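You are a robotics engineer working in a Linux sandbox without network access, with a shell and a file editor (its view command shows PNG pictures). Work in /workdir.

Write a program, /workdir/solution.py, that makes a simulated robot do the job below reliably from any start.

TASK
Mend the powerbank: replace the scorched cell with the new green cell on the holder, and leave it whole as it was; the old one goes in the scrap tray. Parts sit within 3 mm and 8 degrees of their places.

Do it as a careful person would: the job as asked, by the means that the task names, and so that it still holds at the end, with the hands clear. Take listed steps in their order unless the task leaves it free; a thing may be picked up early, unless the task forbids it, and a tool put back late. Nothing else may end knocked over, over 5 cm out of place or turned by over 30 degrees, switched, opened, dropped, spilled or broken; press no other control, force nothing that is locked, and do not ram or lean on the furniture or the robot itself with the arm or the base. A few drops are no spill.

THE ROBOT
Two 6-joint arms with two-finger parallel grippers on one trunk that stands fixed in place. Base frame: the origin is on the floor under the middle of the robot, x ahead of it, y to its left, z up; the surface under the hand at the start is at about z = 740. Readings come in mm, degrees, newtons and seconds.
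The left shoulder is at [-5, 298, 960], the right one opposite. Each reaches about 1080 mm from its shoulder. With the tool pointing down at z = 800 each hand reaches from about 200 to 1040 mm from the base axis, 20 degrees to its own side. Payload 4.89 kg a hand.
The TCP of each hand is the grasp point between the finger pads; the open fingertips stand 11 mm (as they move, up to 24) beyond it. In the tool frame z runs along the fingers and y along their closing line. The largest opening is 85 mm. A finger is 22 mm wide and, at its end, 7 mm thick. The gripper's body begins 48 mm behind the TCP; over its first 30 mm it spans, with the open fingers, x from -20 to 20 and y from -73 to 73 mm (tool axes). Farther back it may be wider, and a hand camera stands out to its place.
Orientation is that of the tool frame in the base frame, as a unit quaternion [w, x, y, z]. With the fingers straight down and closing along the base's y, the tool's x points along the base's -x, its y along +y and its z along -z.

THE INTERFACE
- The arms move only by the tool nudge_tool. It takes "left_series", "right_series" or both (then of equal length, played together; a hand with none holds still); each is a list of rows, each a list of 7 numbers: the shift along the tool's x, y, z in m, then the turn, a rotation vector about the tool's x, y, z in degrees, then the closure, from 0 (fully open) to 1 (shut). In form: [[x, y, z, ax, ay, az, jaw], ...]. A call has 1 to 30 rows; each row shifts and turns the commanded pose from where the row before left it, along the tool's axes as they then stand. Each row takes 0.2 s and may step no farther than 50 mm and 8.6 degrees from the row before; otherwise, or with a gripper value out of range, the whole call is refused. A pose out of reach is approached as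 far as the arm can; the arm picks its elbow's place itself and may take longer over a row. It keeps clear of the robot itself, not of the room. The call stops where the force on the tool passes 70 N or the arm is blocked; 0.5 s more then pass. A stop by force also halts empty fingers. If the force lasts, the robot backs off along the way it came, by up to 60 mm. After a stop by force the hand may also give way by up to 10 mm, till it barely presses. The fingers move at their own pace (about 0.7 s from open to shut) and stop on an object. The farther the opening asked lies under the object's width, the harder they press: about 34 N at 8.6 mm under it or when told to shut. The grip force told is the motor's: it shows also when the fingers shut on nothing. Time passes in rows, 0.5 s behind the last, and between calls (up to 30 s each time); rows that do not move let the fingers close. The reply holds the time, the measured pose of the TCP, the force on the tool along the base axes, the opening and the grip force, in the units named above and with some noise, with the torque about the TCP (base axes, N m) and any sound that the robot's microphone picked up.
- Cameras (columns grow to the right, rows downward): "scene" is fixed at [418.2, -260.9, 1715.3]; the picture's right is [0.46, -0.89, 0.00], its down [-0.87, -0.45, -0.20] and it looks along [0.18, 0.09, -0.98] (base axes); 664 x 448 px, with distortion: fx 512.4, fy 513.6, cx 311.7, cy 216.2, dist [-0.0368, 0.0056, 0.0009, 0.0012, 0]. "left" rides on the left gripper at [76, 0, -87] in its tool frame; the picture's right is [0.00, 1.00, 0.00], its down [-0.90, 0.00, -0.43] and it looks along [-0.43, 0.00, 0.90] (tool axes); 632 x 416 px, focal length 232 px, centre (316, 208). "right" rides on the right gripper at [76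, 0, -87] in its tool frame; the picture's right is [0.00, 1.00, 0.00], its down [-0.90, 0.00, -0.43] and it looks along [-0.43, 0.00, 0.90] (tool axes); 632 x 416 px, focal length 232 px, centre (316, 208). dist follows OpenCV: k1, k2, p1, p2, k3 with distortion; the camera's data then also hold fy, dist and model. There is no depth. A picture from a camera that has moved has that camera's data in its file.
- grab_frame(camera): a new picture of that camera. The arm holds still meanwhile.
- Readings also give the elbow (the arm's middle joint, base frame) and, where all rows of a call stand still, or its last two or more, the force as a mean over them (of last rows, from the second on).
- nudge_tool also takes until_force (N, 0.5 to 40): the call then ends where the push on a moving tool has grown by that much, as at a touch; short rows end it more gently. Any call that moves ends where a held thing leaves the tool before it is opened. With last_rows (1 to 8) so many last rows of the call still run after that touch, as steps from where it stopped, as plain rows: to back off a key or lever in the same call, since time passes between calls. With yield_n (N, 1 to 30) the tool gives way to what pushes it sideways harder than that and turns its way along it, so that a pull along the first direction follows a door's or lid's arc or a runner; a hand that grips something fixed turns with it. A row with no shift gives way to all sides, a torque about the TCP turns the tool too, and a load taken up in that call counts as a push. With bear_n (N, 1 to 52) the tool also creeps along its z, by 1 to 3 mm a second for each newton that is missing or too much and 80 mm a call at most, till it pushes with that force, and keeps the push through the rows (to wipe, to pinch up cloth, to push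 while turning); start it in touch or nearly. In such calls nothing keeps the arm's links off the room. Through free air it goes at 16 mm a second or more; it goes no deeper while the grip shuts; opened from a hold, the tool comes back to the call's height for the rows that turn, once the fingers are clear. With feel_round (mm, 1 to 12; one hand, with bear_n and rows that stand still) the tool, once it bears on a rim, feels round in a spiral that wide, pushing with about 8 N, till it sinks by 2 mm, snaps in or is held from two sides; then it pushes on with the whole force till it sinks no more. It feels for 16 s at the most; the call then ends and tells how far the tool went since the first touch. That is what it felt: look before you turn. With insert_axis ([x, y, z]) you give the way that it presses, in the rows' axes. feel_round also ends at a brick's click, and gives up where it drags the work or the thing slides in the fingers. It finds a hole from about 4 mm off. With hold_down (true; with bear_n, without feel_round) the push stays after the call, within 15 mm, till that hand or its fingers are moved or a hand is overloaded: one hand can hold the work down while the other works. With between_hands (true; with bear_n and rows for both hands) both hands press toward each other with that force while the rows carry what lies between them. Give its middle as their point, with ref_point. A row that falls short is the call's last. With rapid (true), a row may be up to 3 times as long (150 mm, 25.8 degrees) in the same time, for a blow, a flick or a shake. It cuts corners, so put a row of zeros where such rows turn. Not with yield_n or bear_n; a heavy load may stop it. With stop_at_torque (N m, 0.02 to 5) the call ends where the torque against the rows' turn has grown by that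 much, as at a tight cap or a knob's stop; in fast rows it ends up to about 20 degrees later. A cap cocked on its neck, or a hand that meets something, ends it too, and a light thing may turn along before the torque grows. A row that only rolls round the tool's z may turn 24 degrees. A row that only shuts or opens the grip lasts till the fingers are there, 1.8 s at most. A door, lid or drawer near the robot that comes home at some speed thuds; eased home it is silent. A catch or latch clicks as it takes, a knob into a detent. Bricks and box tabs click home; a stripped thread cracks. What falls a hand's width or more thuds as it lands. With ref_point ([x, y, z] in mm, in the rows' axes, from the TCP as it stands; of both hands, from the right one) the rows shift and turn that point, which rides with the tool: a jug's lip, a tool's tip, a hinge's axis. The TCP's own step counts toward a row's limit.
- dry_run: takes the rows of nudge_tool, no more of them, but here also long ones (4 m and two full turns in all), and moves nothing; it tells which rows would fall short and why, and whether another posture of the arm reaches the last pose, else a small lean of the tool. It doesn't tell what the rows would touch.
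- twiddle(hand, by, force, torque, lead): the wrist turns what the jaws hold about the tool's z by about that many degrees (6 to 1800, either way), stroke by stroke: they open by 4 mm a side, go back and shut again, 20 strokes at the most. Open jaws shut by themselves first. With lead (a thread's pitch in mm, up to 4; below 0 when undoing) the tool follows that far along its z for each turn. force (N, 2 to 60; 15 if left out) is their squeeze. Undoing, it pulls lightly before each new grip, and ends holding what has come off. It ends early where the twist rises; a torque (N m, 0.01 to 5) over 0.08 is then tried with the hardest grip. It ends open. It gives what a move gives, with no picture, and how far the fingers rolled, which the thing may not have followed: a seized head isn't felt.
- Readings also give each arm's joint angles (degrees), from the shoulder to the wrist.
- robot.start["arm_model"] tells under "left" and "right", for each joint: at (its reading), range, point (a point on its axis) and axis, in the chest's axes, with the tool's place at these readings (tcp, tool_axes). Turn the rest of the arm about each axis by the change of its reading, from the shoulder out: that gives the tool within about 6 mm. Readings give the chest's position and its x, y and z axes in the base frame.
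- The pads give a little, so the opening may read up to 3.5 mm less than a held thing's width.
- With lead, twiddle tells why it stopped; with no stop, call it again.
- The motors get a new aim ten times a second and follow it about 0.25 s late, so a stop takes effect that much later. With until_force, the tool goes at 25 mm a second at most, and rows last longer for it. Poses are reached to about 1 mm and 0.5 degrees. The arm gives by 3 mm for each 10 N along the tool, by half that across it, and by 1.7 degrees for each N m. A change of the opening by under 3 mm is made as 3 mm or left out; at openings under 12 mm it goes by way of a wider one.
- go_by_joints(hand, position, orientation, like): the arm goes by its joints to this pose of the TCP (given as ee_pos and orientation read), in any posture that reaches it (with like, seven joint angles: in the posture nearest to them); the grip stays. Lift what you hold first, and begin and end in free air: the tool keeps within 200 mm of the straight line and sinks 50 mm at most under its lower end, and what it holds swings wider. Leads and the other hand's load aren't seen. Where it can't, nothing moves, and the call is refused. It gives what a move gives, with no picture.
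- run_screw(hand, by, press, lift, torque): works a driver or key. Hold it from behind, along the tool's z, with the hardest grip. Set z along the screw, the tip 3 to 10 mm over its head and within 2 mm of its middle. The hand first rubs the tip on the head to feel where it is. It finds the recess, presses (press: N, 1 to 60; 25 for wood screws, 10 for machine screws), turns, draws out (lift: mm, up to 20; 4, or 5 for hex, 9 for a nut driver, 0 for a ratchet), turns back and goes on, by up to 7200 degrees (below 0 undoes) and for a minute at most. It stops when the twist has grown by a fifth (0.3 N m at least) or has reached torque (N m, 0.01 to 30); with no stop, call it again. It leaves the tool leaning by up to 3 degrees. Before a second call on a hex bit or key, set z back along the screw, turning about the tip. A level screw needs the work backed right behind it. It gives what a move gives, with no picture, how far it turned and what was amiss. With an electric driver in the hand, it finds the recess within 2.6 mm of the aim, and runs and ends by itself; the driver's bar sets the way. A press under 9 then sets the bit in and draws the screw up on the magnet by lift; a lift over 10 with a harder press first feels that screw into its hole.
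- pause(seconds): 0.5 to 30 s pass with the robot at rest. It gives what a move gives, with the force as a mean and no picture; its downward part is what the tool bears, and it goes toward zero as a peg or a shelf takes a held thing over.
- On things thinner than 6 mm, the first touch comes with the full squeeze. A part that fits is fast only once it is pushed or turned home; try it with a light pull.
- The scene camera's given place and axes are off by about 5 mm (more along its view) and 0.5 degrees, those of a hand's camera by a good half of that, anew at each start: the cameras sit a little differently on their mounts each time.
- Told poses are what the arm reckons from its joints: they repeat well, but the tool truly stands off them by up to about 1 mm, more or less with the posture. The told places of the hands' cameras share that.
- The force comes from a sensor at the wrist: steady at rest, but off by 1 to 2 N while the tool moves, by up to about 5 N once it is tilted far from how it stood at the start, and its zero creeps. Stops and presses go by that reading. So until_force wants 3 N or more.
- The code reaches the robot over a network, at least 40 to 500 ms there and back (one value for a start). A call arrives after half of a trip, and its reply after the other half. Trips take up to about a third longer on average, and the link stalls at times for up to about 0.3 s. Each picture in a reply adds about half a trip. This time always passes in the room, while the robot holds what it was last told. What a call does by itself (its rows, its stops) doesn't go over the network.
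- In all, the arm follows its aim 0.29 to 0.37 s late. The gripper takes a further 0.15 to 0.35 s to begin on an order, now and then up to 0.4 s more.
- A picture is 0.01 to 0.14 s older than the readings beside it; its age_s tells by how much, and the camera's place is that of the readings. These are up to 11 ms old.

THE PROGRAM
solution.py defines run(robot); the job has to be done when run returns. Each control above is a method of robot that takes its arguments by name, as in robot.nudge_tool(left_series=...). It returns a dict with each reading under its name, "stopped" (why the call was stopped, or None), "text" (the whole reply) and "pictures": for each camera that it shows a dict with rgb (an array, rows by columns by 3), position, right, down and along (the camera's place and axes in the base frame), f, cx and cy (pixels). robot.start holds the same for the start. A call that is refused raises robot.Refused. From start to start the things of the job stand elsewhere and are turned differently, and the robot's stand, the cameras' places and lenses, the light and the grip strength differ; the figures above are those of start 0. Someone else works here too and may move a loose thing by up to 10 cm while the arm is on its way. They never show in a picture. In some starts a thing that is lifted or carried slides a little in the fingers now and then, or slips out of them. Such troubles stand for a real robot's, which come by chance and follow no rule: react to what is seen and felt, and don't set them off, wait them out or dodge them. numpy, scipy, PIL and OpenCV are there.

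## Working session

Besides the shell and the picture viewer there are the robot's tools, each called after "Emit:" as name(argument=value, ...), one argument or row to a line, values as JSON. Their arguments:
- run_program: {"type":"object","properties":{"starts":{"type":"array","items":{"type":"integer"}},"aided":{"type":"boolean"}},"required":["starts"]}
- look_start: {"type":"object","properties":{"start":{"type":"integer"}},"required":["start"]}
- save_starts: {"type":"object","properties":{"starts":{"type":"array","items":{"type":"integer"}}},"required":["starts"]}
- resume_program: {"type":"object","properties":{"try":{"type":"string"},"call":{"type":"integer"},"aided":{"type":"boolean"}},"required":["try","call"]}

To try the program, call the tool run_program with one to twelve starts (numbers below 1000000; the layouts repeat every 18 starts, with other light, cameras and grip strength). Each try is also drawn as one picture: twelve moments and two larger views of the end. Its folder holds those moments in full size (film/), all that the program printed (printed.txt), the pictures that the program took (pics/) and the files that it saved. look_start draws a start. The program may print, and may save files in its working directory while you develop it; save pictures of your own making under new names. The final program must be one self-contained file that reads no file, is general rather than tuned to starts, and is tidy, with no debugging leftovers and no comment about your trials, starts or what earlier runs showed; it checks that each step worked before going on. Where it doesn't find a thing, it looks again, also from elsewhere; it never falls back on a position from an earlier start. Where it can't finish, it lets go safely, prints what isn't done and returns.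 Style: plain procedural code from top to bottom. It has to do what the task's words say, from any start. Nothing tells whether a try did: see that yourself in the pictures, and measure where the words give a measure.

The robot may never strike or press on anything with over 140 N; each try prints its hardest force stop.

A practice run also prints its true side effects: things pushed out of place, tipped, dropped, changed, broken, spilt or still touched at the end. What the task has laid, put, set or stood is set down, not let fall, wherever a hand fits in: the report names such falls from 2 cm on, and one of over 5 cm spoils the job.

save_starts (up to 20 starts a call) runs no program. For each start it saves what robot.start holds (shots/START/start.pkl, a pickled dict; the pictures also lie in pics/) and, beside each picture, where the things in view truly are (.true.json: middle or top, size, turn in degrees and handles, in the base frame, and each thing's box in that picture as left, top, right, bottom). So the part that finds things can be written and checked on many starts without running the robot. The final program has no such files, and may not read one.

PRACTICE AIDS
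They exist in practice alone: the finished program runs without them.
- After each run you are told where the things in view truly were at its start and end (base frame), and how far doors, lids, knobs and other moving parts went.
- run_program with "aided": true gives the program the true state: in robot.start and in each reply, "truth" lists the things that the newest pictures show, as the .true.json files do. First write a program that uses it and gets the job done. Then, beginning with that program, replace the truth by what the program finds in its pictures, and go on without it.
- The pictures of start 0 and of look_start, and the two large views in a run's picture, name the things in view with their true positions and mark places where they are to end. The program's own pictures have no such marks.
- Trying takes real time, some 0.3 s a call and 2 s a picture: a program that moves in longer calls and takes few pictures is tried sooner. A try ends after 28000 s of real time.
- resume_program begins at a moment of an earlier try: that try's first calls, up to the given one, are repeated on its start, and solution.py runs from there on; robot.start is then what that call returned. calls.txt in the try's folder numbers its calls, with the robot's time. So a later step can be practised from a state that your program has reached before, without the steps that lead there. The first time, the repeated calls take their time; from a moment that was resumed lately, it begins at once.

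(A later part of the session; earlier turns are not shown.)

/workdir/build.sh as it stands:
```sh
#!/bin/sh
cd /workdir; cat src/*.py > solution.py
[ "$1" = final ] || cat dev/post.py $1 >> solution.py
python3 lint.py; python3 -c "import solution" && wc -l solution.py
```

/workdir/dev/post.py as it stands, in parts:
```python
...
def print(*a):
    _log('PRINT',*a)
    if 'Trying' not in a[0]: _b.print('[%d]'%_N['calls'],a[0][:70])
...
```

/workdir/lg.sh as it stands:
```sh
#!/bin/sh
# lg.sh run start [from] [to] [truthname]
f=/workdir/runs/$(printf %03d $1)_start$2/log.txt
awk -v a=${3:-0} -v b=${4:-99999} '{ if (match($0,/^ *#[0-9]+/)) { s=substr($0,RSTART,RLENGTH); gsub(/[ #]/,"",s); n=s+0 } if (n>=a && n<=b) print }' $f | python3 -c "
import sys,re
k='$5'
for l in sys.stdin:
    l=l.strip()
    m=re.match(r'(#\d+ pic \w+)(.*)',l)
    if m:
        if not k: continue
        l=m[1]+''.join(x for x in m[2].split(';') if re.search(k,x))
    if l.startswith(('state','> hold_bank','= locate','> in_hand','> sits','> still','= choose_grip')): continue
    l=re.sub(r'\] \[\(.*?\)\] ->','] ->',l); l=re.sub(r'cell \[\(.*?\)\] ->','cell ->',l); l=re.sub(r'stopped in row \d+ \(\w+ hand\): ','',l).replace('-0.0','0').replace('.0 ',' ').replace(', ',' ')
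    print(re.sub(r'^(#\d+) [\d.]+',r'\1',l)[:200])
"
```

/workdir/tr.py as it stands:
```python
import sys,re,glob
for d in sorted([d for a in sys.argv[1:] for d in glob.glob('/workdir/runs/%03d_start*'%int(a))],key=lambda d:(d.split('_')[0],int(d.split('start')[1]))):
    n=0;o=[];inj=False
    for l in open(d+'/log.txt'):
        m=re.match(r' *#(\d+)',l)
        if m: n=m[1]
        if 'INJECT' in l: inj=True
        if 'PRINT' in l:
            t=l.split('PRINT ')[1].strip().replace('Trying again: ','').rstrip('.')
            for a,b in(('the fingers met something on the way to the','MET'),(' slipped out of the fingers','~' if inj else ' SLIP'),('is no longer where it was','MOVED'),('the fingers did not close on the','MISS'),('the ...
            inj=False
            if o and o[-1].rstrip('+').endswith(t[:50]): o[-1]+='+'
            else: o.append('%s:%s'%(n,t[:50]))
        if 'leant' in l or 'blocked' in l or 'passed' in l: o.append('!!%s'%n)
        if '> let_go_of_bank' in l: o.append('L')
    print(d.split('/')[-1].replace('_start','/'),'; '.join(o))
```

View /workdir/runs/026_start112/film.png

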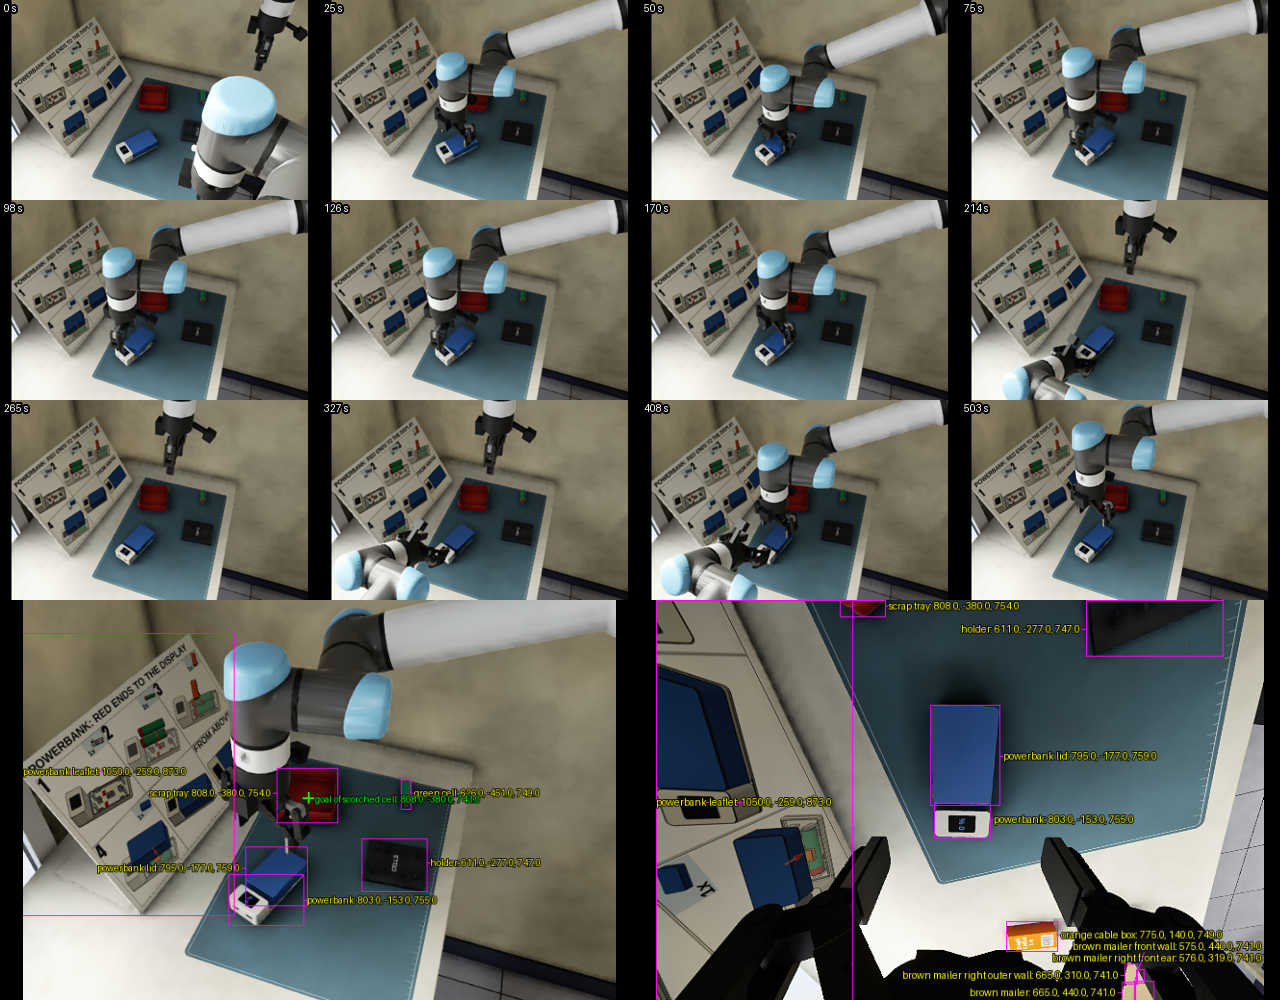

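```bash
cd /workdir && cat dev/off.py | head -80; cat dev/post.py | head -90; ls runs/026_start112/pics | grep png | head -40 | tr '\n' ' '
```

```text
import json,glob,os,sys,time
import warnings; warnings.filterwarnings("ignore",message="Gimbal")
for f in sorted(glob.glob('/workdir/src/*.py')): exec(compile(open(f).read(),f,'exec'))
np.set_printoptions(precision=2,suppress=True,linewidth=200)
def load(f):
    p=json.load(open(f.replace('.png','.json'))); p['rgb']=cv2.imread(f)[...,::-1]
    v=make_view(p); v['name']=f; return v
def six(T): return np.r_[T[:3,3],Rotation.from_matrix(T[:3,:3]).as_euler('ZYX',degrees=True)]
PAL={MAT:(0,90,90),BLACK:(40,0,40),WHITE:(255,255,255),BLUE:(0,0,255),GREEN:(0,255,0),BROWN:(140,100,40),ORANGE:(255,160,0),RED:(255,0,0)}
def labels(v):
    o=np.full(v['rgb'].shape,128,np.uint8)
    for k,c in PAL.items(): o[v['masks'][k]]=c
    return o
def overlay(v,items,size=600,lab=False,half=None):
    O=[outline(v,SHAPES[n],inverse(v['camera'])@T) for n,T in items]
    allp=np.vstack([o[1] for o in O]+[project(v,items[0][1][:3,3])[None]]); c=(allp.min(0)+allp.max(0))/2; h=half or (allp.max(0)-allp.min(0)).max()/2+15
    s=size/2/h; M=np.array([[s,0,size/2-s*c[0]],[0,s,size/2-s*c[1]]])
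    im=labels(v) if lab else (255*(v['rgb']/255)**0.75).astype(np.uint8)
    im=cv2.warpAffine(im,M,(size,size),flags=cv2.INTER_NEAREST if lab else cv2.INTER_CUBIC)
    for p in allp[:-1]: cv2.circle(im,tuple(int(x) for x in np.round((M@np.r_[p,1])*8)),10,(255,255,0),-1,cv2.LINE_AA,3)
    return im
def sheet(ims,cols,f='view/a.png'):
    ims=list(ims)
    while len(ims)%cols: ims.append(ims[0]*0)
    cv2.imwrite(f,np.vstack([np.hstack(ims[i:i+cols]) for i in range(0,len(ims),cols)])[...,::-1])
import pickle,re
class Run:
    def __init__(s,n,k='*'):
        s.d=glob.glob('/workdir/runs/%03d_start%s'%(n,k))[0]
        s.state=pickle.load(open(s.d+'/state.pkl','rb')); state.update(s.state)
        s.lines=open(s.d+'/log.txt').read().split('\n')
        files=sorted(f for f in glob.glob(s.d+'/pics/*.png') if not os.path.basename(f).startswith('000_'))
        s.files={}; s.tool={}; s.truth={}; k=0; last=None
        for l in s.lines:
            m=re.match(r' *#(\d+) pic (\w+)(.*)',l)
            if m:
                s.files[int(m[1])]=files[k]; assert m[2] in files[k]; k+=1; s.tool[int(m[1])]=last
                s.truth[int(m[1])]={a:pose(*eval(b),int(c)) for a,b,c in re.findall(r'(\w+)(\[.*?\]) (-?\d+)',m[3])}
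            m=re.match(r' *#(\d+) \S+ r \((.*?)\)',l)
            if m: last=pose(*map(float,m[2].split()))@DOWN
    def view(s,n):
        v=load(s.files[n]); v['camera']=v['told']@s.state['mount']['left' if 'left' in s.files[n] else 'right']; return v


# ======== DEV LOGGING ========
import warnings as _w; _w.filterwarnings("ignore",message="Gimbal")
import builtins as _b, time as _time, pickle as _pk, traceback as _tb, os as _os
_N={'calls':0,'truth':[],'depth':0}
def _log(*a):
    with open('log.txt','a') as f: _b.print(' '*_N['depth']+' '.join(str(x) for x in a),file=f)
def print(*a):
    _log('PRINT',*a)
    if 'Trying' not in a[0]: _b.print('[%d]'%_N['calls'],a[0][:70])
def _six(T): return '('+' '.join('%.1f'%v for v in np.r_[T[:3,3],Rotation.from_matrix(T[:3,:3]).as_euler('ZYX',degrees=True)])+')'
def _f(x):
    if isinstance(x,np.ndarray): return _six(x) if x.shape==(4,4) else str(np.round(x,1).tolist()) if x.size<12 else 'arr'
    if isinstance(x,dict) and 'cost' in x: return 'G%s w%s o%s c%.0f'%(_six(x['pose']@DOWN),x['width'],x['opening'],x['cost'])
    if isinstance(x,dict): return 'v%s'%x.get('n','')
    if isinstance(x,(list,tuple)): return '['+','.join(_f(v) for v in x)+']'
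    if isinstance(x,float): return '%.2f'%x
    return getattr(x,'__name__',str(x))
class _Robot:
    def __init__(s,r): s.r=r; s.start=r.start; s.Refused=r.Refused
    def __getattr__(s,n):
        def g(**k):
            r=getattr(s.r,n)(**k); _N['calls']+=1
            if n=='grab_frame':
                _N['truth']=[t for t in r.get('truth') or [] if 'centre' in t and ('cell' in t['name'] or t['name'] in('powerbank','powerbank lid','scrap tray'))]
                _log('#%d pic'%_N['calls'],k['camera'],*['%s%s %d %d;'%(t['name'].replace('powerbank','pb').replace(' ','')[:7],[int(v) for v in t['centre']],t['yaw'],t['tilt']) for t in _N['truth']])
            else:
                h='left' if 'left_series' in k else 'right'
                w,x,y,z=r[h+'_orientation']; T=pose(*r[h+'_ee_pos']); T[:3,:3]=Rotation.from_quat([x,y,z,w]).as_matrix()
                _log('#%d'%_N['calls'],r['t'],h[0],_six(T@DOWN),'F',r[h+'_ft_force'],'w',r[h+'_gripper_width'],r[h+'_gripper_force'],*[l.replace('the force on the tool changed by as much as was asked; the commanded pose now lies on the row\'s line, as far along as the tool got','TOUCH')[:260] for l in r['text'].split('\n') if not l.startswith(('left_','right_','chest','t:')) and 'joints allow' not in l and 'so far' not in l])
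            return r
        return g
_os_dump=[]
def _wrap(n,enter):
    f=globals()[n]
    def g(*a,**k):
        if enter: _log('>',n,*[_f(x) for x in a])
        _N['depth']+=1; t=_time.process_time()
        try: r=f(*a,**k)
        finally: _N['depth']-=1
        if n=='look': r['n']=_N['calls']
        elif r is not None or not enter: _log('=',n,*([] if enter else [_f(x) for x in a if not isinstance(x,np.ndarray)]),'->',_f(r),'%.1fs'%(_time.process_time()-t) if _time.process_time()-t>1 else '')
        if n in('calibrate','hold_bank','find_mat'): _log('  state',*[k+_f(state[k]) for k in('mat','bank') if k in state],*[h+_f(m) for h,m in state['mount'].items()])
        return r
    g.__name__=n; globals()[n]=g
for _n in 'persist find_mat calibrate locate hold_bank make_room shift_bank pick_up pull_out set_aside set_down fetch press_home let_go_of_bank empty_hand in_hand sits still_there tray_below'.split(): _wrap(_n,True)
for _n in 'look search choose_spot choose_grip'.split(): _wrap(_n,False)
_refine=refine
def refine(views,name,guess,*a,**k):
    import sys
    r=_refine(views,name,guess,*a,**k)
    if sys._getframe(1).f_code.co_name not in('search','fit','<listcomp>') and sys._getframe(1).f_code.co_name!='in_hand': _log('~ refine',name,_f(views),'d',_six(inverse(guess)@r),'like',*['%.2f'%likeness(v,name,r) for v in views])
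    return r
_run=run
def run(robot):
    try: _run(_Robot(robot))
    except Exception: _log(_tb.format_exc()); raise
    finally: _pk.dump({k:v for k,v in state.items() if k not in('robot','reply','survey')},open('state.pkl','wb'))

_ml=mean_likeness
def mean_likeness(v,n,p):
    import sys
    r=_ml(v,n,p); f=sys._getframe(1)
    if 'in_hand' in (f.f_code.co_name,f.f_back.f_code.co_name):
        _os_dump.append(r)
        if len(_os_dump)==18: _log('~ held',n,'like %.2f max %.2f'%(_os_dump[0],max(_os_dump))); _os_dump.clear()
    return r
000_left.png 000_right.png 000_scene.png 004_right.png 006_right.png 009_right.png 011_right.png 014_right.png 017_right.png 021_right.png 024_right.png 026_right.png 028_right.png 031_right.png 046_right.png 048_right.png 050_right.png 053_right.png 055_right.png 058_right.png 060_right.png 063_right.png 065_right.png 068_right.png 070_right.png 073_right.png 075_right.png 078_right.png 080_right.png 083_right.png 085_right.png 087_right.png 090_right.png 092_right.png 095_right.png 097_right.png 099_right.png 102_right.png 104_right.png 107_right.png 
```

```bash
cd /workdir && ./build.sh
```

```text
1598 solution.py
```

Emit:
run_program(
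  starts=[112,2004],
  aided=true,
)

```text
start 112: the program ran to its end; ended at 398 s after 241 calls; force stops 0; side effects: none; picture: runs/027_start112/film.png
truly, at the start (base frame, mm): powerbank middle [788.0, -145.0, 755.0], turned -128.0 degrees; green cell middle [626.0, -451.0, 749.0], turned -79.0 degrees; powerbank lid middle [777.0, -158.0, 758.0], turned -128.0 degrees; scrap tray top [808.0, -380.0, 743.0], turned 104.0 degrees; black charger box middle [655.0, 140.0, 753.0], turned -96.0 degrees; brown mailer right inner wall middle [665.0, 241.0, 741.0], turned to 0.0 degrees (shut 90.0, open 0.0); holder middle [611.0, -277.0, 747.0], turned -85.0 degrees; brown mailer right wall top middle [665.0, 275.0, 741.0], turned to 0.0 degrees (shut 90.0, open 0.0); orange cable box middle [775.0, 140.0, 749.0], turned -96.0 degrees; brown mailer right front ear middle [576.0, 319.0, 741.0], turned to -0.0 degrees (shut 90.0, open 0.0); brown mailer right outer wall middle [665.0, 310.0, 741.0], turned to -0.0 degrees (shut 90.0, open 0.0); brown mailer right back ear middle [754.0, 319.0, 741.0], turned to -0.0 degrees (shut 90.0, open 0.0); brown mailer front wall middle [575.0, 440.0, 741.0], turned to 0.0 degrees (shut 90.0, open 0.0); scrap tray middle [808.0, -380.0, 754.0], turned -76.0 degrees; brown mailer middle [665.0, 440.0, 741.0], turned -90.0 degrees
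truly, at the end (base frame, mm): powerbank middle [788.0, -146.0, 755.0], turned -128.0 degrees; powerbank lid middle [778.0, -159.0, 758.0], turned -129.0 degrees; scorched cell middle [807.0, -380.0, 753.0], turned -121.0 degrees; scrap tray top [808.0, -380.0, 743.0], turned 104.0 degrees; scrap tray middle [808.0, -380.0, 754.0], turned -76.0 degrees; powerbank leaflet middle [1050.0, -259.0, 873.0], turned -97.0 degrees; holder middle [611.0, -277.0, 747.0], turned -85.0 degrees; orange cable box middle [775.0, 140.0, 749.0], turned -96.0 degrees
truly, parts that move: brown mailer right inner wall turns from 90 (shut) to 0 (open) degrees: 0 at the start, 0 to 0 on the way, 0 at the end; brown mailer right wall top turns from 90 (shut) to 0 (open) degrees: 0 at the start, 0 to 0 on the way, 0 at the end; brown mailer right front ear turns from 90 (shut) to 0 (open) degrees: -0 at the start, -0 to -0 on the way, -0 at the end; brown mailer right outer wall turns from 90 (shut) to 0 (open) degrees: -0 at the start, -0 to -0 on the way, -0 at the end; brown mailer right back ear turns from 90 (shut) to 0 (open) degrees: -0 at the start, -0 to -0 on the way, -0 at the end; brown mailer front wall turns from 90 (shut) to 0 (open) degrees: 0 at the start, 0 to 0 on the way, 0 at the end; brown mailer left front ear turns from 90 (shut) to 0 (open) degrees: -0 at the start, -0 to -0 on the way, -0 at the end; brown mailer right lid wing turns from 90 (shut) to 0 (open) degrees: 0 at the start, 0 to 0 on the way, 0 at the end
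[240] The powerbank is mended.

start 2004: the program ran to its end; ended at 508 s after 335 calls; force stops 0; side effects: none; picture: runs/027_start2004/film.png
truly, at the start (base frame, mm): powerbank middle [774.0, -103.0, 755.0], turned -71.0 degrees; green cell middle [635.0, -294.0, 749.0], turned 102.0 degrees; powerbank lid middle [779.0, -119.0, 758.0], turned -71.0 degrees; scrap tray top [843.0, -277.0, 743.0], turned 13.0 degrees; black charger box middle [705.0, 140.0, 753.0], turned -96.0 degrees; brown mailer right inner wall middle [715.0, 241.0, 741.0], turned to 0.0 degrees (shut 90.0, open 0.0); brown mailer right wall top middle [715.0, 275.0, 741.0], turned to 0.0 degrees (shut 90.0, open 0.0); brown mailer right front ear middle [626.0, 319.0, 741.0], turned to -0.0 degrees (shut 90.0, open 0.0); brown mailer right outer wall middle [715.0, 310.0, 741.0], turned to -0.0 degrees (shut 90.0, open 0.0); orange cable box middle [825.0, 140.0, 749.0], turned -96.0 degrees; brown mailer right back ear middle [804.0, 319.0, 741.0], turned to -0.0 degrees (shut 90.0, open 0.0); brown mailer front wall middle [625.0, 440.0, 741.0], turned to 0.0 degrees (shut 90.0, open 0.0); brown mailer middle [715.0, 440.0, 741.0], turned -90.0 degrees; brown mailer right lid wing middle [895.0, 330.0, 741.0], turned to 0.0 degrees (shut 90.0, open 0.0); brown mailer back wall middle [806.0, 440.0, 741.0], turned to -0.0 degrees (shut 90.0, open 0.0); brown mailer lid middle [894.0, 440.0, 741.0], turned to -0.0 degrees (shut 90.0, open 0.0)
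truly, at the end (base frame, mm): powerbank middle [773.0, -105.0, 755.0], turned -71.0 degrees; powerbank lid middle [779.0, -121.0, 758.0], turned -71.0 degrees; scorched cell middle [839.0, -279.0, 753.0], turned -78.0 degrees; scrap tray top [843.0, -277.0, 743.0], turned 13.0 degrees; scrap tray middle [843.0, -277.0, 754.0], turned -167.0 degrees; powerbank leaflet middle [1052.0, -180.0, 873.0], turned -90.0 degrees; brown mailer right front ear middle [626.0, 319.0, 741.0], turned to -0.0 degrees (shut 90.0, open 0.0); orange cable box middle [825.0, 140.0, 749.0], turned -96.0 degrees; black charger box middle [705.0, 140.0, 753.0], turned -96.0 degrees; holder middle [803.0, -429.0, 747.0], turned -86.0 degrees; brown mailer right inner wall middle [715.0, 241.0, 741.0], turned to 0.0 degrees (shut 90.0, open 0.0); brown mailer right wall top middle [715.0, 275.0, 741.0], turned to 0.0 degrees (shut 90.0, open 0.0); brown mailer right outer wall middle [715.0, 310.0, 741.0], turned to -0.0 degrees (shut 90.0, open 0.0); brown mailer front wall middle [625.0, 440.0, 741.0], turned to 0.0 degrees (shut 90.0, open 0.0); brown mailer middle [715.0, 440.0, 741.0], turned -90.0 degrees; brown mailer right back ear middle [804.0, 319.0, 741.0], turned to -0.0 degrees (shut 90.0, open 0.0)
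truly, parts that move: brown mailer right inner wall turns from 90 (shut) to 0 (open) degrees: 0 at the start, 0 to 0 on the way, 0 at the end; brown mailer right wall top turns from 90 (shut) to 0 (open) degrees: 0 at the start, 0 to 0 on the way, 0 at the end; brown mailer right front ear turns from 90 (shut) to 0 (open) degrees: -0 at the start, -0 to -0 on the way, -0 at the end; brown mailer right outer wall turns from 90 (shut) to 0 (open) degrees: -0 at the start, -0 to -0 on the way, -0 at the end; brown mailer right back ear turns from 90 (shut) to 0 (open) degrees: -0 at the start, -0 to -0 on the way, -0 at the end; brown mailer front wall turns from 90 (shut) to 0 (open) degrees: 0 at the start, 0 to 0 on the way, 0 at the end; brown mailer right lid wing turns from 90 (shut) to 0 (open) degrees: 0 at the start, 0 to 0 on the way, 0 at the end; brown mailer back wall turns from 90 (shut) to 0 (open) degrees: -0 at the start, -0 to -0 on the way, -0 at the end
[334] The powerbank is mended.
```

```bash
cd /workdir && cp bak/solution_c.py solution.py; python3 tr.py 27; ./lg.sh 27 112 26 48 'pb'| head -50; sed -n 28,48p runs/026_start112/calls.txt | tr '\n' ';'; ls runs/026_start112/film; grep -n "put_in clamp" runs/027_start2004/log.txt
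```

```text
027/112 L; L; 240:OK; L
027/2004 L; 97:new cell MOVED; 114:MET new cell; 198:clamp is not home in its seat++; L; 334:OK; L
#26 r (786 -150.1 816 -128.6 0 0.1) F [0.4 -0.2 -0.4] w 76.4 0.0
#27 r (786.4 -150.1 785.6 -128.6 0 0.1) F [-1.0 -0.4 0.4] w 76 0.1
#28 r (785.9 -150.1 762 -128.6 0 0.1) F [-0.5 -0.2 0.2] w 76.4 0.0
#29 r (786 -150 762.4 -128.7 0 0.1) F [-0.3 -0.1 2.5] w 60 32.6
#30 r (785.9 -150.2 766.8 -128.7 0 0.1) F [0.2 -0.2 -2.3] w 60 32.2
#31 r (787.5 -150.7 766.7 -105.1 -0.3 0) F [-0.1 -0.2 -2.1] w 60 31.9
> set_down (788.8 -146.2 740 -105 0 0.0)
#32 r (787.9 -150.6 762.3 -105.1 -0.1 0.1) F [-0.3 -0.4 0.0] w 60 31.9 TOUCH
#33 r (787.9 -150.6 762.4 -105.1 -0.1 0.1) F [-0.1 0.0 0.1] w 72.4 0.1
#34 r (787.5 -150.6 786.5 -105.1 -0.1 0.1) F [-0.4 -0.2 -0.6] w 72.4 0.0
> locate bank
#35 r (787.6 -150.6 814.9 -105.1 -0.1 0.1) F [0.0 -0.1 -0.7] w 72.4 0.1
#36 r (803.8 -111.2 845.5 179.8 0.1 0) F [-0.2 0.4 0.1] w 85.2 0.0
#37 pic right pb[789 -145 755] -105 0 pblid[784 -161 758] -105 0
#38 r (804.6 -181.4 845 179.9 0.2 0) F [0.0 0.6 0.0] w 85.2 0.1
#39 pic right pb[789 -145 755] -105 0 pblid[784 -161 758] -105 0
= search [v37,v39] bank [] -> [(789.7 -146.5 740.3 -105.3 -0.1 0.0),0.95]
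= make_room -> (789.7 -146.5 740 -105.3 0 0.0)
#40 r (785.4 -163 824.9 -105.2 0.2 0) F [-0.1 -0.2 -0.1] w 85.2 0.0
#41 l (812.3 -64.1 849.8 -105.2 -55.2 0) F [0.1 2.2 3.1] w 78.4 0.0
#42 l (812.7 -63.7 783.4 -105.7 -54.9 0.5) F [0.4 1.8 3.4] w 78.4 0.0
#43 pic right pb[789 -145 755] -105 0 pblid[784 -161 758] -105 0
~ refine bank [v43] d (0.3 0.1 0 -0.1 0 0.0) like 0.92
= still_there -> (789.7 -146.8 740 -105.3 0 0.0)
#44 l (805.2 -91.6 763.2 -105.7 -54.9 0.5) F [1.1 1.6 2.6] w 78.4 0.1
#45 l (805.3 -91.5 763.2 -105.7 -54.9 0.5) F [1.2 2.2 3.1] w 60 32.8
#46 pic right pb[790 -146 755] -106 0 pblid[785 -163 758] -106 0
#47 r (788.3 -151.7 795.2 -105.3 0.2 0) F [0.6 -0.2 -0.4] w 85.2 0.1
#48 pic right pb[790 -146 755] -106 0 pblid[785 -163 758] -106 0
~ refine bank [v46,v48] d (1 1.7 0 -1.2 0 0.0) like 0.85 0.90
28 43.9 s nudge_tool;29 46.2 s nudge_tool;30 47.4 s nudge_tool;31 48.8 s nudge_tool;32 50.2 s nudge_tool;33 51.6 s nudge_tool;34 53.3 s nudge_tool;35 54.6 s nudge_tool;36 57.5 s nudge_tool;37 57.8 s grab_frame;38 59.2 s nudge_tool;39 59.5 s grab_frame;40 61.3 s nudge_tool;41 61.5 s grab_frame;42 63.0 s nudge_tool;43 63.4 s grab_frame;44 65.8 s nudge_tool;45 66.0 s grab_frame;46 69.4 s nudge_tool;47 69.7 s grab_frame;48 72.1 s nudge_tool;00_0s.png
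01_25s.png
02_50s.png
03_75s.png
04_98s.png
05_126s.png
06_170s.png
07_214s.png
08_265s.png
09_327s.png
10_408s.png
11_503s.png
300:> persist put_in clamp
```

```bash
cd /workdir && python3 -c "
import cv2,numpy as np
d='runs/026_start112/'
import glob
F=sorted(glob.glob(d+'film/*'))
ims=[cv2.imread(d+'pics/%s_right.png'%n) for n in ('031','046','048')]
f=cv2.imread(F[2]); print(F[2],f.shape)
ims.append(cv2.resize(f[230:400,170:430],(632,416),interpolation=cv2.INTER_CUBIC))
cv2.imwrite('view/a.png',np.vstack([np.hstack(ims[:2]),np.hstack(ims[2:])]))
"
```

```text
runs/026_start112/film/02_50s.png (400, 640, 3)
```

View /workdir/view/a.png

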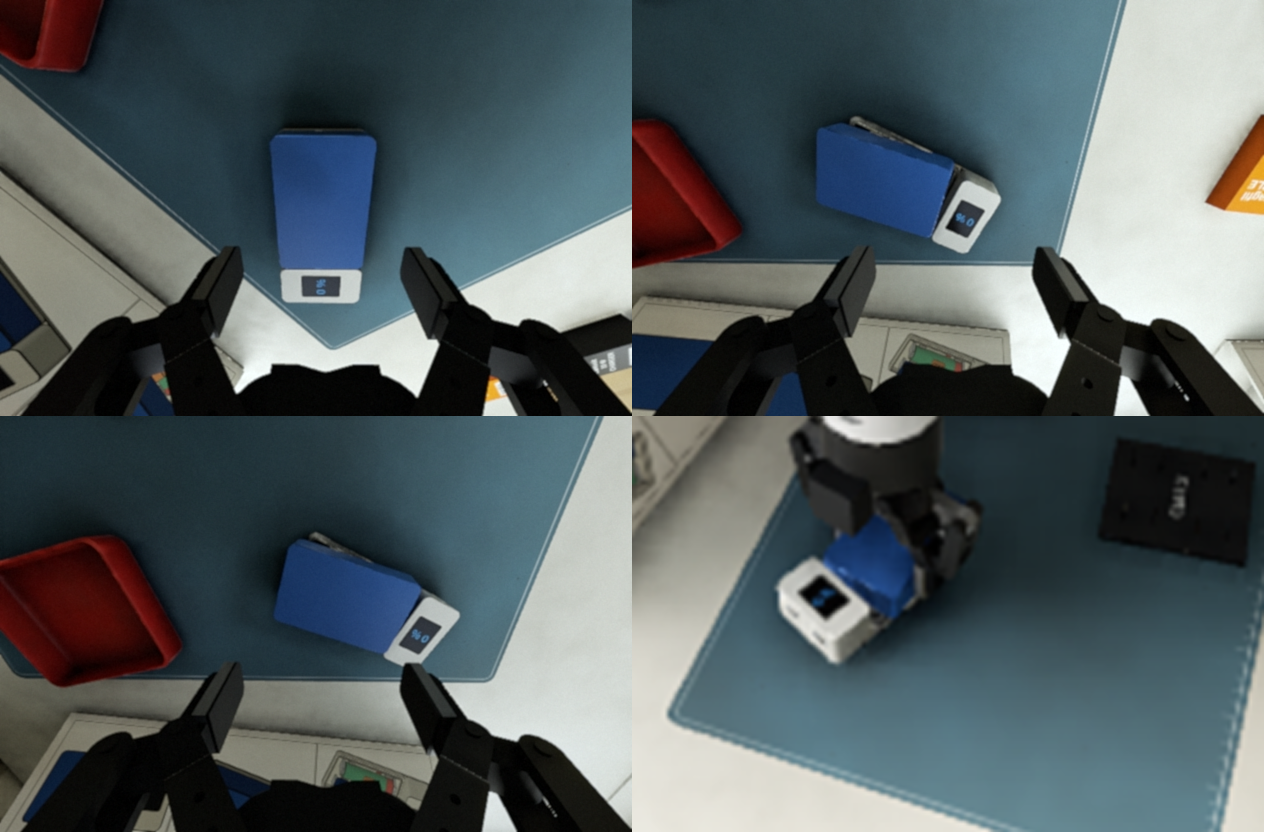

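```bash
cd /workdir && cat > solution.py <<'E'
def run(robot):
    r=robot.start
    print([l for l in r['text'].split('\n') if not l.startswith(('left_','chest','right_joint','right_elbow'))])
    r=robot.grab_frame(camera='right')
    print([(t['name'],t['centre'],t['yaw'],t['tilt']) for t in r.get('truth',[]) if 'powerbank' in t['name'] and 'centre' in t])
E
./lg.sh 27 2004 176 262 'cla' | grep -v -E "search|locate|pick_up|fetch|empty_hand" | head -120
```

```text
#176 r (874.3 -68.5 770.1 -41.5 0.1 -0.1) F [-0.9 0.4 0.4] w 64.3 0.0
#177 r (874.4 -68.4 770.3 -41.2 0.1 -0.1) F [-0.9 0.7 0.7] w 51.6 24.7
#178 r (873.8 -68.7 780.2 -41.2 0.1 -0.1) F [-0.2 1.3 -0.6] w 51.6 25.0
#179 r (874 -69.1 810.4 -41.2 0.1 -0.1) F [-0.2 1.0 -0.4] w 51.6 24.7
#180 r (777.2 -121.2 810.6 -71.2 0.1 0.1) F [0.4 0.6 0.1] w 51.6 24.9
#181 pic right cellcla[778 -122 793] -71 1
#182 pic left cellcla[778 -122 792] -71 1
~ held clamp like 0.78 max 0.78
= in_hand -> (1.1 0.8 17.8 0.1 -0.1 179.5)
#183 r (778.2 -120.1 785.1 -71.2 -0.2 0.7) F [-0.3 1.3 0.6] w 51.6 24.8
#184 pic right cellcla[779 -121 767] -71 0
#185 pic left cellcla[779 -121 767] -71 0
~ held clamp like 0.79 max 0.80
= in_hand -> (1.3 1.4 18 0.1 -0.3 179.5)
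#186 r (778.2 -118.6 785.2 -71.2 -0.2 0.7) F [-0.2 1.3 0.3] w 51.6 24.4
#187 r (778.4 -118.8 778 -71.2 -0.2 0.7) F [0.1 0.5 1.3] w 51.6 24.7 TOUCH
> press_home
#188 r (778.6 -118.8 777.9 -71 -0.2 0.7) F [-4.0 -1.1 14.9] w 51.6 24.7
#189 r (778.8 -118.8 776.3 -71.2 -0.3 1.0) F [-5.6 -0.6 23.1] w 51.6 24.4
#190 r (779.1 -119.1 774.3 -71.2 -0.3 1.0) F [-5.7 -0.7 23.2] w 51.6 24.6
#191 r (779.2 -119.2 771.7 -71.2 -0.3 1.0) F [-5.8 -0.2 23.4] w 51.6 25.1
#192 r (779 -119.3 771.7 -71.2 -0.3 1.0) F [-0.2 -0.1 10.9] w 51.6 24.7
= press_home -> False
#193 r (778.6 -119.2 771.7 -71.2 -0.4 0.8) F [-0.9 0.9 0.6] w 64.3 0.0
#194 r (778.3 -118.9 790.5 -71.2 -0.1 0.2) F [-0.8 0.5 -0.8] w 64.3 0.2
#195 r (778.5 -119.1 816 -71.2 -0.1 0.3) F [-0.7 1.3 -0.1] w 64.3 0.1
#196 r (776.9 -120.3 824.7 -71.2 -0.1 0.3) F [-0.5 0.9 -0.5] w 85.2 0.1
#197 pic right cellcla[778 -122 756] -72 0
#198 pic left cellcla[778 -122 756] -72 0
~ refine clamp [v197,v198] d (1.5 -0.9 1.3 -1.3 0.4 0.2) like 0.89 0.93
= sits -> False
PRINT Trying again: the clamp is not home in its seat.
#199 r (755.2 -250.5 1051 -179.9 0.2 0.2) F [-0.5 0.6 -0.2] w 85.2 0.0
#200 pic right cellcla[778 -122 756] -72 0
#201 r (740.5 -118.3 844.8 -71 -0.2 0) F [-0.5 1.1 0.0] w 85.2 0.1
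#202 pic right cellcla[778 -122 756] -72 0
#203 r (806.1 -95.2 844.8 -71.2 -0.2 -0.1) F [0.4 0.8 -0.8] w 85.2 0.0
#204 pic right cellcla[778 -122 756] -72 0
#205 r (776.8 -122.2 814.5 -72.9 0.3 -0.2) F [0.1 1.2 0.3] w 85.2 0.1
#206 pic right cellcla[778 -122 756] -72 0
~ refine clamp [v206] d (0 -0.2 0 0.3 0 0) like 0.92
= still_there -> (776.8 -122.1 755.2 -72.6 0 0.0)
#207 r (776.9 -122.1 814.7 -72.9 0.3 -0.2) F [0.4 1.1 0.4] w 64.3 0.0
#208 r (776.8 -121.8 798.7 -72.4 -0.2 0) F [0.1 0.9 0.3] w 64.3 0.2
#209 r (776.9 -121.8 773.6 -72.4 -0.2 -0.1) F [0.2 0.1 0.9] w 64.3 0.0
#210 r (777 -121.9 774.1 -72.4 -0.2 0.1) F [1.8 1.2 0.5] w 51.6 24.8
#211 r (776.7 -122.3 783.7 -72.4 -0.2 0) F [-0.2 1.3 -0.2] w 51.6 24.6
#212 r (776.5 -122.2 810 -72.4 -0.2 0) F [0.3 0.6 -0.5] w 51.6 24.1
#213 r (777.3 -120.1 811.1 -71.4 -0.2 0) F [-0.2 0.7 -0.3] w 51.6 24.3
#214 pic right cellcla[778 -120 793] -71 0
#215 pic left cellcla[778 -120 793] -71 0
~ held clamp like 0.79 max 0.80
= in_hand -> (0.9 1.2 18.2 -0.1 -0.6 -179.9)
#216 r (778.3 -119.8 785.2 -71.4 -0.6 0.1) F [-0.6 1.1 0.2] w 51.6 24.8
#217 pic right cellcla[779 -120 767] -71 0
#218 pic left cellcla[779 -120 767] -71 0
~ held clamp like 0.79 max 0.79
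= in_hand -> (0.6 1.3 17.8 0 -0.2 -179.9)
#219 r (778.2 -119.9 785.2 -71.4 -0.2 0) F [-0.2 1.9 -0.2] w 51.6 24.8
#220 r (778.5 -119.7 777.6 -71.4 -0.2 0) F [-0.1 0.9 0.4] w 51.6 24.4 TOUCH
> press_home
#221 r (778.8 -119.6 777.5 -71.4 -0.2 0) F [-3.8 -0.4 13.8] w 51.6 24.8
#222 r (779.2 -119.5 775.9 -71.4 -0.2 0.1) F [-6.7 -1.4 22.4] w 51.6 24.4
#223 r (779.2 -120 773.9 -71.4 -0.1 0.2) F [-5.2 0.0 23.0] w 51.6 24.6
#224 r (779.3 -120.1 771 -71.4 -0.2 0.3) F [-4.6 0.3 23.1] w 51.6 24.1
#225 r (779.2 -120 771 -71.4 -0.3 0.1) F [-1.1 -1.3 11.0] w 51.6 24.7
= press_home -> False
#226 r (778.8 -120.2 771.1 -71.4 -0.2 -0.1) F [-0.1 1.4 0.2] w 64.3 0.1
#227 r (778.3 -120 790.3 -71.4 -0.2 -0.1) F [-0.7 0.5 -0.3] w 64.3 0.1
#228 r (778.3 -119.9 815.2 -71.4 -0.2 0) F [-0.1 0.9 -0.7] w 64.3 0.2
#229 r (777.6 -120.4 825.2 -70.9 0.3 -0.2) F [-0.4 0.7 0.1] w 85.2 0.0
#230 pic right cellcla[778 -122 756] -72 0
#231 pic left cellcla[778 -122 756] -72 0
~ refine clamp [v230,v231] d (1.2 -1 1.2 -0.7 0.6 -0.1) like 0.89 0.93
= sits -> False
PRINT Trying again: the clamp is not home in its seat.
#232 r (755.7 -252.1 1050.7 -179.7 0.1 0.1) F [-0.3 0.7 0.7] w 85.2 0.0
#233 pic right cellcla[778 -122 756] -72 0
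#234 r (740.1 -117.8 844.7 -71 0.3 -0.2) F [0.0 0.7 0.2] w 85.2 0.0
#235 pic right cellcla[778 -122 756] -72 0
#236 r (806.2 -95.8 844.8 -71.3 0.1 -0.1) F [0.2 0.4 -0.4] w 85.2 0.1
#237 pic right cellcla[778 -122 756] -72 0
#238 r (776.2 -121.5 815.2 -71.3 0.1 0.3) F [-0.1 0.5 0.2] w 85.2 0.1
#239 pic right cellcla[779 -122 756] -72 0
~ refine clamp [v239] d (0.1 0.2 0 -0.2 0 0.0) like 0.89
= still_there -> (777.1 -121.8 755.2 -71.7 0 0)
#240 r (776.4 -121.8 815.3 -71.3 0 0.2) F [-0.1 0.6 -0.3] w 64.3 0.0
#241 r (777.2 -122.3 798.3 -71.8 0 0.3) F [0.1 0.4 0.0] w 64.3 0.0
#242 r (777.3 -122.3 774.1 -71.8 0 0.3) F [-0.6 0.2 0.9] w 64.3 0.1
#243 r (777.5 -122.1 774.5 -71.8 0 0.3) F [0.1 0.1 0.4] w 52 24.9
#244 r (777.7 -121.9 784.7 -71.8 0 0.3) F [-0.4 0.6 0.3] w 52 24.8
#245 r (777.3 -122 811.2 -71.8 0 0.3) F [-0.3 0.2 0.0] w 52 24.9
#246 r (776.8 -121.2 811.3 -71.3 0 0.2) F [-0.1 0.4 -0.2] w 52 25.2
#247 pic right cellcla[777 -121 793] -71 0
#248 pic left cellcla[777 -121 793] -71 0
~ held clamp like 0.78 max 0.78
= in_hand -> (0.1 0.9 18.5 -0.1 -0.6 179.8)
#249 r (778.1 -120.2 786.1 -71.3 -0.6 0) F [-0.1 0.8 -0.1] w 52 24.5
#250 pic right cellcla[779 -120 767] -71 0
#251 pic left cellcla[779 -120 767] -71 0
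~ held clamp like 0.81 max 0.81
= in_hand -> (0.1 0.8 18.8 -0.1 0.3 179.8)
#252 r (778.5 -119.8 785.8 -71.3 0.3 0) F [-0.3 0.2 0.0] w 52 24.6
#253 r (778.7 -120.4 778.1 -71.3 0.3 0) F [0.1 0.5 0.2] w 52 24.2 TOUCH
> press_home
#254 r (778.9 -120.4 777.9 -71.3 0.2 0.0) F [-4.3 -0.5 14.2] w 52 24.6
#255 r (779.3 -120.1 776.9 -71.3 0.2 0.1) F [-5.0 -2.4 22.0] w 52 24.5
#256 r (779.3 -120.2 775 -71.3 0.1 0.5) F [-4.0 -1.5 22.3] w 51.6 25.2
#257 r (779.3 -120.1 772.4 -71.3 0.1 0.6) F [-3.8 -0.7 22.5] w 51.6 24.6
#258 r (779.3 -120.2 772.4 -71.3 0.3 0.4) F [-1.4 2.0 10.2] w 51.6 24.5
= press_home -> False
#259 r (779 -120.3 772.4 -71.3 0.3 0.4) F [-0.8 0.7 0.2] w 64.3 0.0
#260 r (778.4 -120.7 791.3 -71.3 0.3 0.4) F [-0.3 1.0 0.0] w 64.3 0.0
#261 r (778.5 -120.8 814.7 -71.3 0.3 0.4) F [-0.1 0.9 -0.9] w 64.3 0.1
#262 r (777.9 -120 825.2 -71.3 0.1 -0.1) F [-0.6 1.3 0.4] w 85.2 0.1
```

Emit:
resume_program(
  try="026_start112",
  call=31,
  aided=true,
)

```text
start 112: the program ran to its end; ended at 49 s after 1 calls; force stops 0; side effects: bank is still touched; bank lid is still touched; picture: runs/028_start112/film.png
truly, at the start (base frame, mm): powerbank middle [788.0, -145.0, 755.0], turned -128.0 degrees; green cell middle [626.0, -451.0, 749.0], turned -79.0 degrees; powerbank lid middle [777.0, -158.0, 758.0], turned -128.0 degrees; scrap tray top [808.0, -380.0, 743.0], turned 104.0 degrees; black charger box middle [655.0, 140.0, 753.0], turned -96.0 degrees; brown mailer right inner wall middle [665.0, 241.0, 741.0], turned to 0.0 degrees (shut 90.0, open 0.0); holder middle [611.0, -277.0, 747.0], turned -85.0 degrees; brown mailer right wall top middle [665.0, 275.0, 741.0], turned to 0.0 degrees (shut 90.0, open 0.0); orange cable box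 middle [775.0, 140.0, 749.0], turned -96.0 degrees; brown mailer right front ear middle [576.0, 319.0, 741.0], turned to -0.0 degrees (shut 90.0, open 0.0); brown mailer right outer wall middle [665.0, 310.0, 741.0], turned to -0.0 degrees (shut 90.0, open 0.0); brown mailer right back ear middle [754.0, 319.0, 741.0], turned to -0.0 degrees (shut 90.0, open 0.0); brown mailer front wall middle [575.0, 440.0, 741.0], turned to 0.0 degrees (shut 90.0, open 0.0); scrap tray middle [808.0, -380.0, 754.0], turned -76.0 degrees; brown mailer middle [665.0, 440.0, 741.0], turned -90.0 degrees
truly, at the end (base frame, mm): powerbank middle [793.0, -143.0, 755.0], turned -116.0 degrees; green cell middle [626.0, -451.0, 749.0], turned -79.0 degrees; powerbank lid middle [785.0, -162.0, 765.0], turned -105.0 degrees; scrap tray top [808.0, -380.0, 743.0], turned 104.0 degrees; holder middle [611.0, -277.0, 747.0], turned -85.0 degrees; scrap tray middle [808.0, -380.0, 754.0], turned -76.0 degrees; powerbank leaflet middle [1050.0, -259.0, 873.0], turned -97.0 degrees; brown mailer right front ear middle [576.0, 319.0, 741.0], turned to -0.0 degrees (shut 90.0, open 0.0); orange cable box middle [775.0, 140.0, 749.0], turned -96.0 degrees; black charger box middle [655.0, 140.0, 753.0], turned -96.0 degrees; brown mailer right inner wall middle [665.0, 241.0, 741.0], turned to 0.0 degrees (shut 90.0, open 0.0); brown mailer right wall top middle [665.0, 275.0, 741.0], turned to 0.0 degrees (shut 90.0, open 0.0); brown mailer right outer wall middle [665.0, 310.0, 741.0], turned to -0.0 degrees (shut 90.0, open 0.0); brown mailer front wall middle [575.0, 440.0, 741.0], turned to 0.0 degrees (shut 90.0, open 0.0); brown mailer middle [665.0, 440.0, 741.0], turned -90.0 degrees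; brown mailer right back ear middle [754.0, 319.0, 741.0], turned to -0.0 degrees (shut 90.0, open 0.0)
truly, parts that move: brown mailer right inner wall turns from 90 (shut) to 0 (open) degrees: 0 at the start, 0 to 0 on the way, 0 at the end; brown mailer right wall top turns from 90 (shut) to 0 (open) degrees: 0 at the start, 0 to 0 on the way, 0 at the end; brown mailer right front ear turns from 90 (shut) to 0 (open) degrees: -0 at the start, -0 to -0 on the way, -0 at the end; brown mailer right outer wall turns from 90 (shut) to 0 (open) degrees: -0 at the start, -0 to -0 on the way, -0 at the end; brown mailer right back ear turns from 90 (shut) to 0 (open) degrees: -0 at the start, -0 to -0 on the way, -0 at the end; brown mailer front wall turns from 90 (shut) to 0 (open) degrees: 0 at the start, 0 to 0 on the way, 0 at the end; brown mailer left front ear turns from 90 (shut) to 0 (open) degrees: -0 at the start, -0 to -0 on the way, -0 at the end
['t: 48.8', 'right_ee_pos: [787.8, -151.2, 770.3]', 'right_orientation: [0.001, -0.608, 0.794, 0.0]', 'right_ft_force: [-0.1, 0.4, 0.8]', 'right_ft_torque: [-0.01, -0.03, -0.05]', 'right_gripper_width: 60.0', 'right_gripper_force: 32.8', "right joints allow a turn about the tool's z of: [240.0, -110.0]"]
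[('powerbank', [793.0, -143.0, 755.0], -116.0, 0), ('powerbank lid', [785.0, -162.0, 765.0], -105.0, 0), ('powerbank leaflet', [1050.0, -259.0, 873.0], -97.0, 0)]
```

Emit:
resume_program(
  try="026_start112",
  call=30,
  aided=true,
)

```text
start 112: the program ran to its end; ended at 48 s after 1 calls; force stops 0; side effects: bank lid is still touched; picture: runs/029_start112/film.png
truly, at the start (base frame, mm): powerbank middle [788.0, -145.0, 755.0], turned -128.0 degrees; green cell middle [626.0, -451.0, 749.0], turned -79.0 degrees; powerbank lid middle [777.0, -158.0, 758.0], turned -128.0 degrees; scrap tray top [808.0, -380.0, 743.0], turned 104.0 degrees; black charger box middle [655.0, 140.0, 753.0], turned -96.0 degrees; brown mailer right inner wall middle [665.0, 241.0, 741.0], turned to 0.0 degrees (shut 90.0, open 0.0); holder middle [611.0, -277.0, 747.0], turned -85.0 degrees; brown mailer right wall top middle [665.0, 275.0, 741.0], turned to 0.0 degrees (shut 90.0, open 0.0); orange cable box middle [775.0, 140.0, 749.0], turned -96.0 degrees; brown mailer right front ear middle [576.0, 319.0, 741.0], turned to -0.0 degrees (shut 90.0, open 0.0); brown mailer right outer wall middle [665.0, 310.0, 741.0], turned to -0.0 degrees (shut 90.0, open 0.0); brown mailer right back ear middle [754.0, 319.0, 741.0], turned to -0.0 degrees (shut 90.0, open 0.0); brown mailer front wall middle [575.0, 440.0, 741.0], turned to 0.0 degrees (shut 90.0, open 0.0); scrap tray middle [808.0, -380.0, 754.0], turned -76.0 degrees; brown mailer middle [665.0, 440.0, 741.0], turned -90.0 degrees
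truly, at the end (base frame, mm): powerbank middle [789.0, -145.0, 755.0], turned -128.0 degrees; green cell middle [626.0, -451.0, 749.0], turned -79.0 degrees; powerbank lid middle [779.0, -159.0, 762.0], turned -128.0 degrees; scrap tray top [808.0, -380.0, 743.0], turned 104.0 degrees; holder middle [611.0, -277.0, 747.0], turned -85.0 degrees; scrap tray middle [808.0, -380.0, 754.0], turned -76.0 degrees; powerbank leaflet middle [1050.0, -259.0, 873.0], turned -97.0 degrees; brown mailer right front ear middle [576.0, 319.0, 741.0], turned to -0.0 degrees (shut 90.0, open 0.0); orange cable box middle [775.0, 140.0, 749.0], turned -96.0 degrees; black charger box middle [655.0, 140.0, 753.0], turned -96.0 degrees; brown mailer right inner wall middle [665.0, 241.0, 741.0], turned to 0.0 degrees (shut 90.0, open 0.0); brown mailer right wall top middle [665.0, 275.0, 741.0], turned to 0.0 degrees (shut 90.0, open 0.0); brown mailer right outer wall middle [665.0, 310.0, 741.0], turned to -0.0 degrees (shut 90.0, open 0.0); brown mailer front wall middle [575.0, 440.0, 741.0], turned to 0.0 degrees (shut 90.0, open 0.0); brown mailer middle [665.0, 440.0, 741.0], turned -90.0 degrees; brown mailer right back ear middle [754.0, 319.0, 741.0], turned to -0.0 degrees (shut 90.0, open 0.0)
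truly, parts that move: brown mailer right inner wall turns from 90 (shut) to 0 (open) degrees: 0 at the start, 0 to 0 on the way, 0 at the end; brown mailer right wall top turns from 90 (shut) to 0 (open) degrees: 0 at the start, 0 to 0 on the way, 0 at the end; brown mailer right front ear turns from 90 (shut) to 0 (open) degrees: -0 at the start, -0 to -0 on the way, -0 at the end; brown mailer right outer wall turns from 90 (shut) to 0 (open) degrees: -0 at the start, -0 to -0 on the way, -0 at the end; brown mailer right back ear turns from 90 (shut) to 0 (open) degrees: -0 at the start, -0 to -0 on the way, -0 at the end; brown mailer front wall turns from 90 (shut) to 0 (open) degrees: 0 at the start, 0 to 0 on the way, 0 at the end; brown mailer left front ear turns from 90 (shut) to 0 (open) degrees: -0 at the start, -0 to -0 on the way, -0 at the end
['t: 47.4', 'right_ee_pos: [786.5, -150.5, 766.4]', 'right_orientation: [0.001, -0.432, 0.902, 0.0]', 'right_ft_force: [-0.3, -0.2, -1.1]', 'right_ft_torque: [0.04, -0.04, -0.01]', 'right_gripper_width: 60.0', 'right_gripper_force: 32.8', "right joints allow a turn about the tool's z of: [210.0, -130.0]"]
[('powerbank', [789.0, -145.0, 755.0], -128.0, 0), ('powerbank lid', [779.0, -159.0, 762.0], -128.0, 0), ('powerbank leaflet', [1050.0, -259.0, 873.0], -97.0, 0)]
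```

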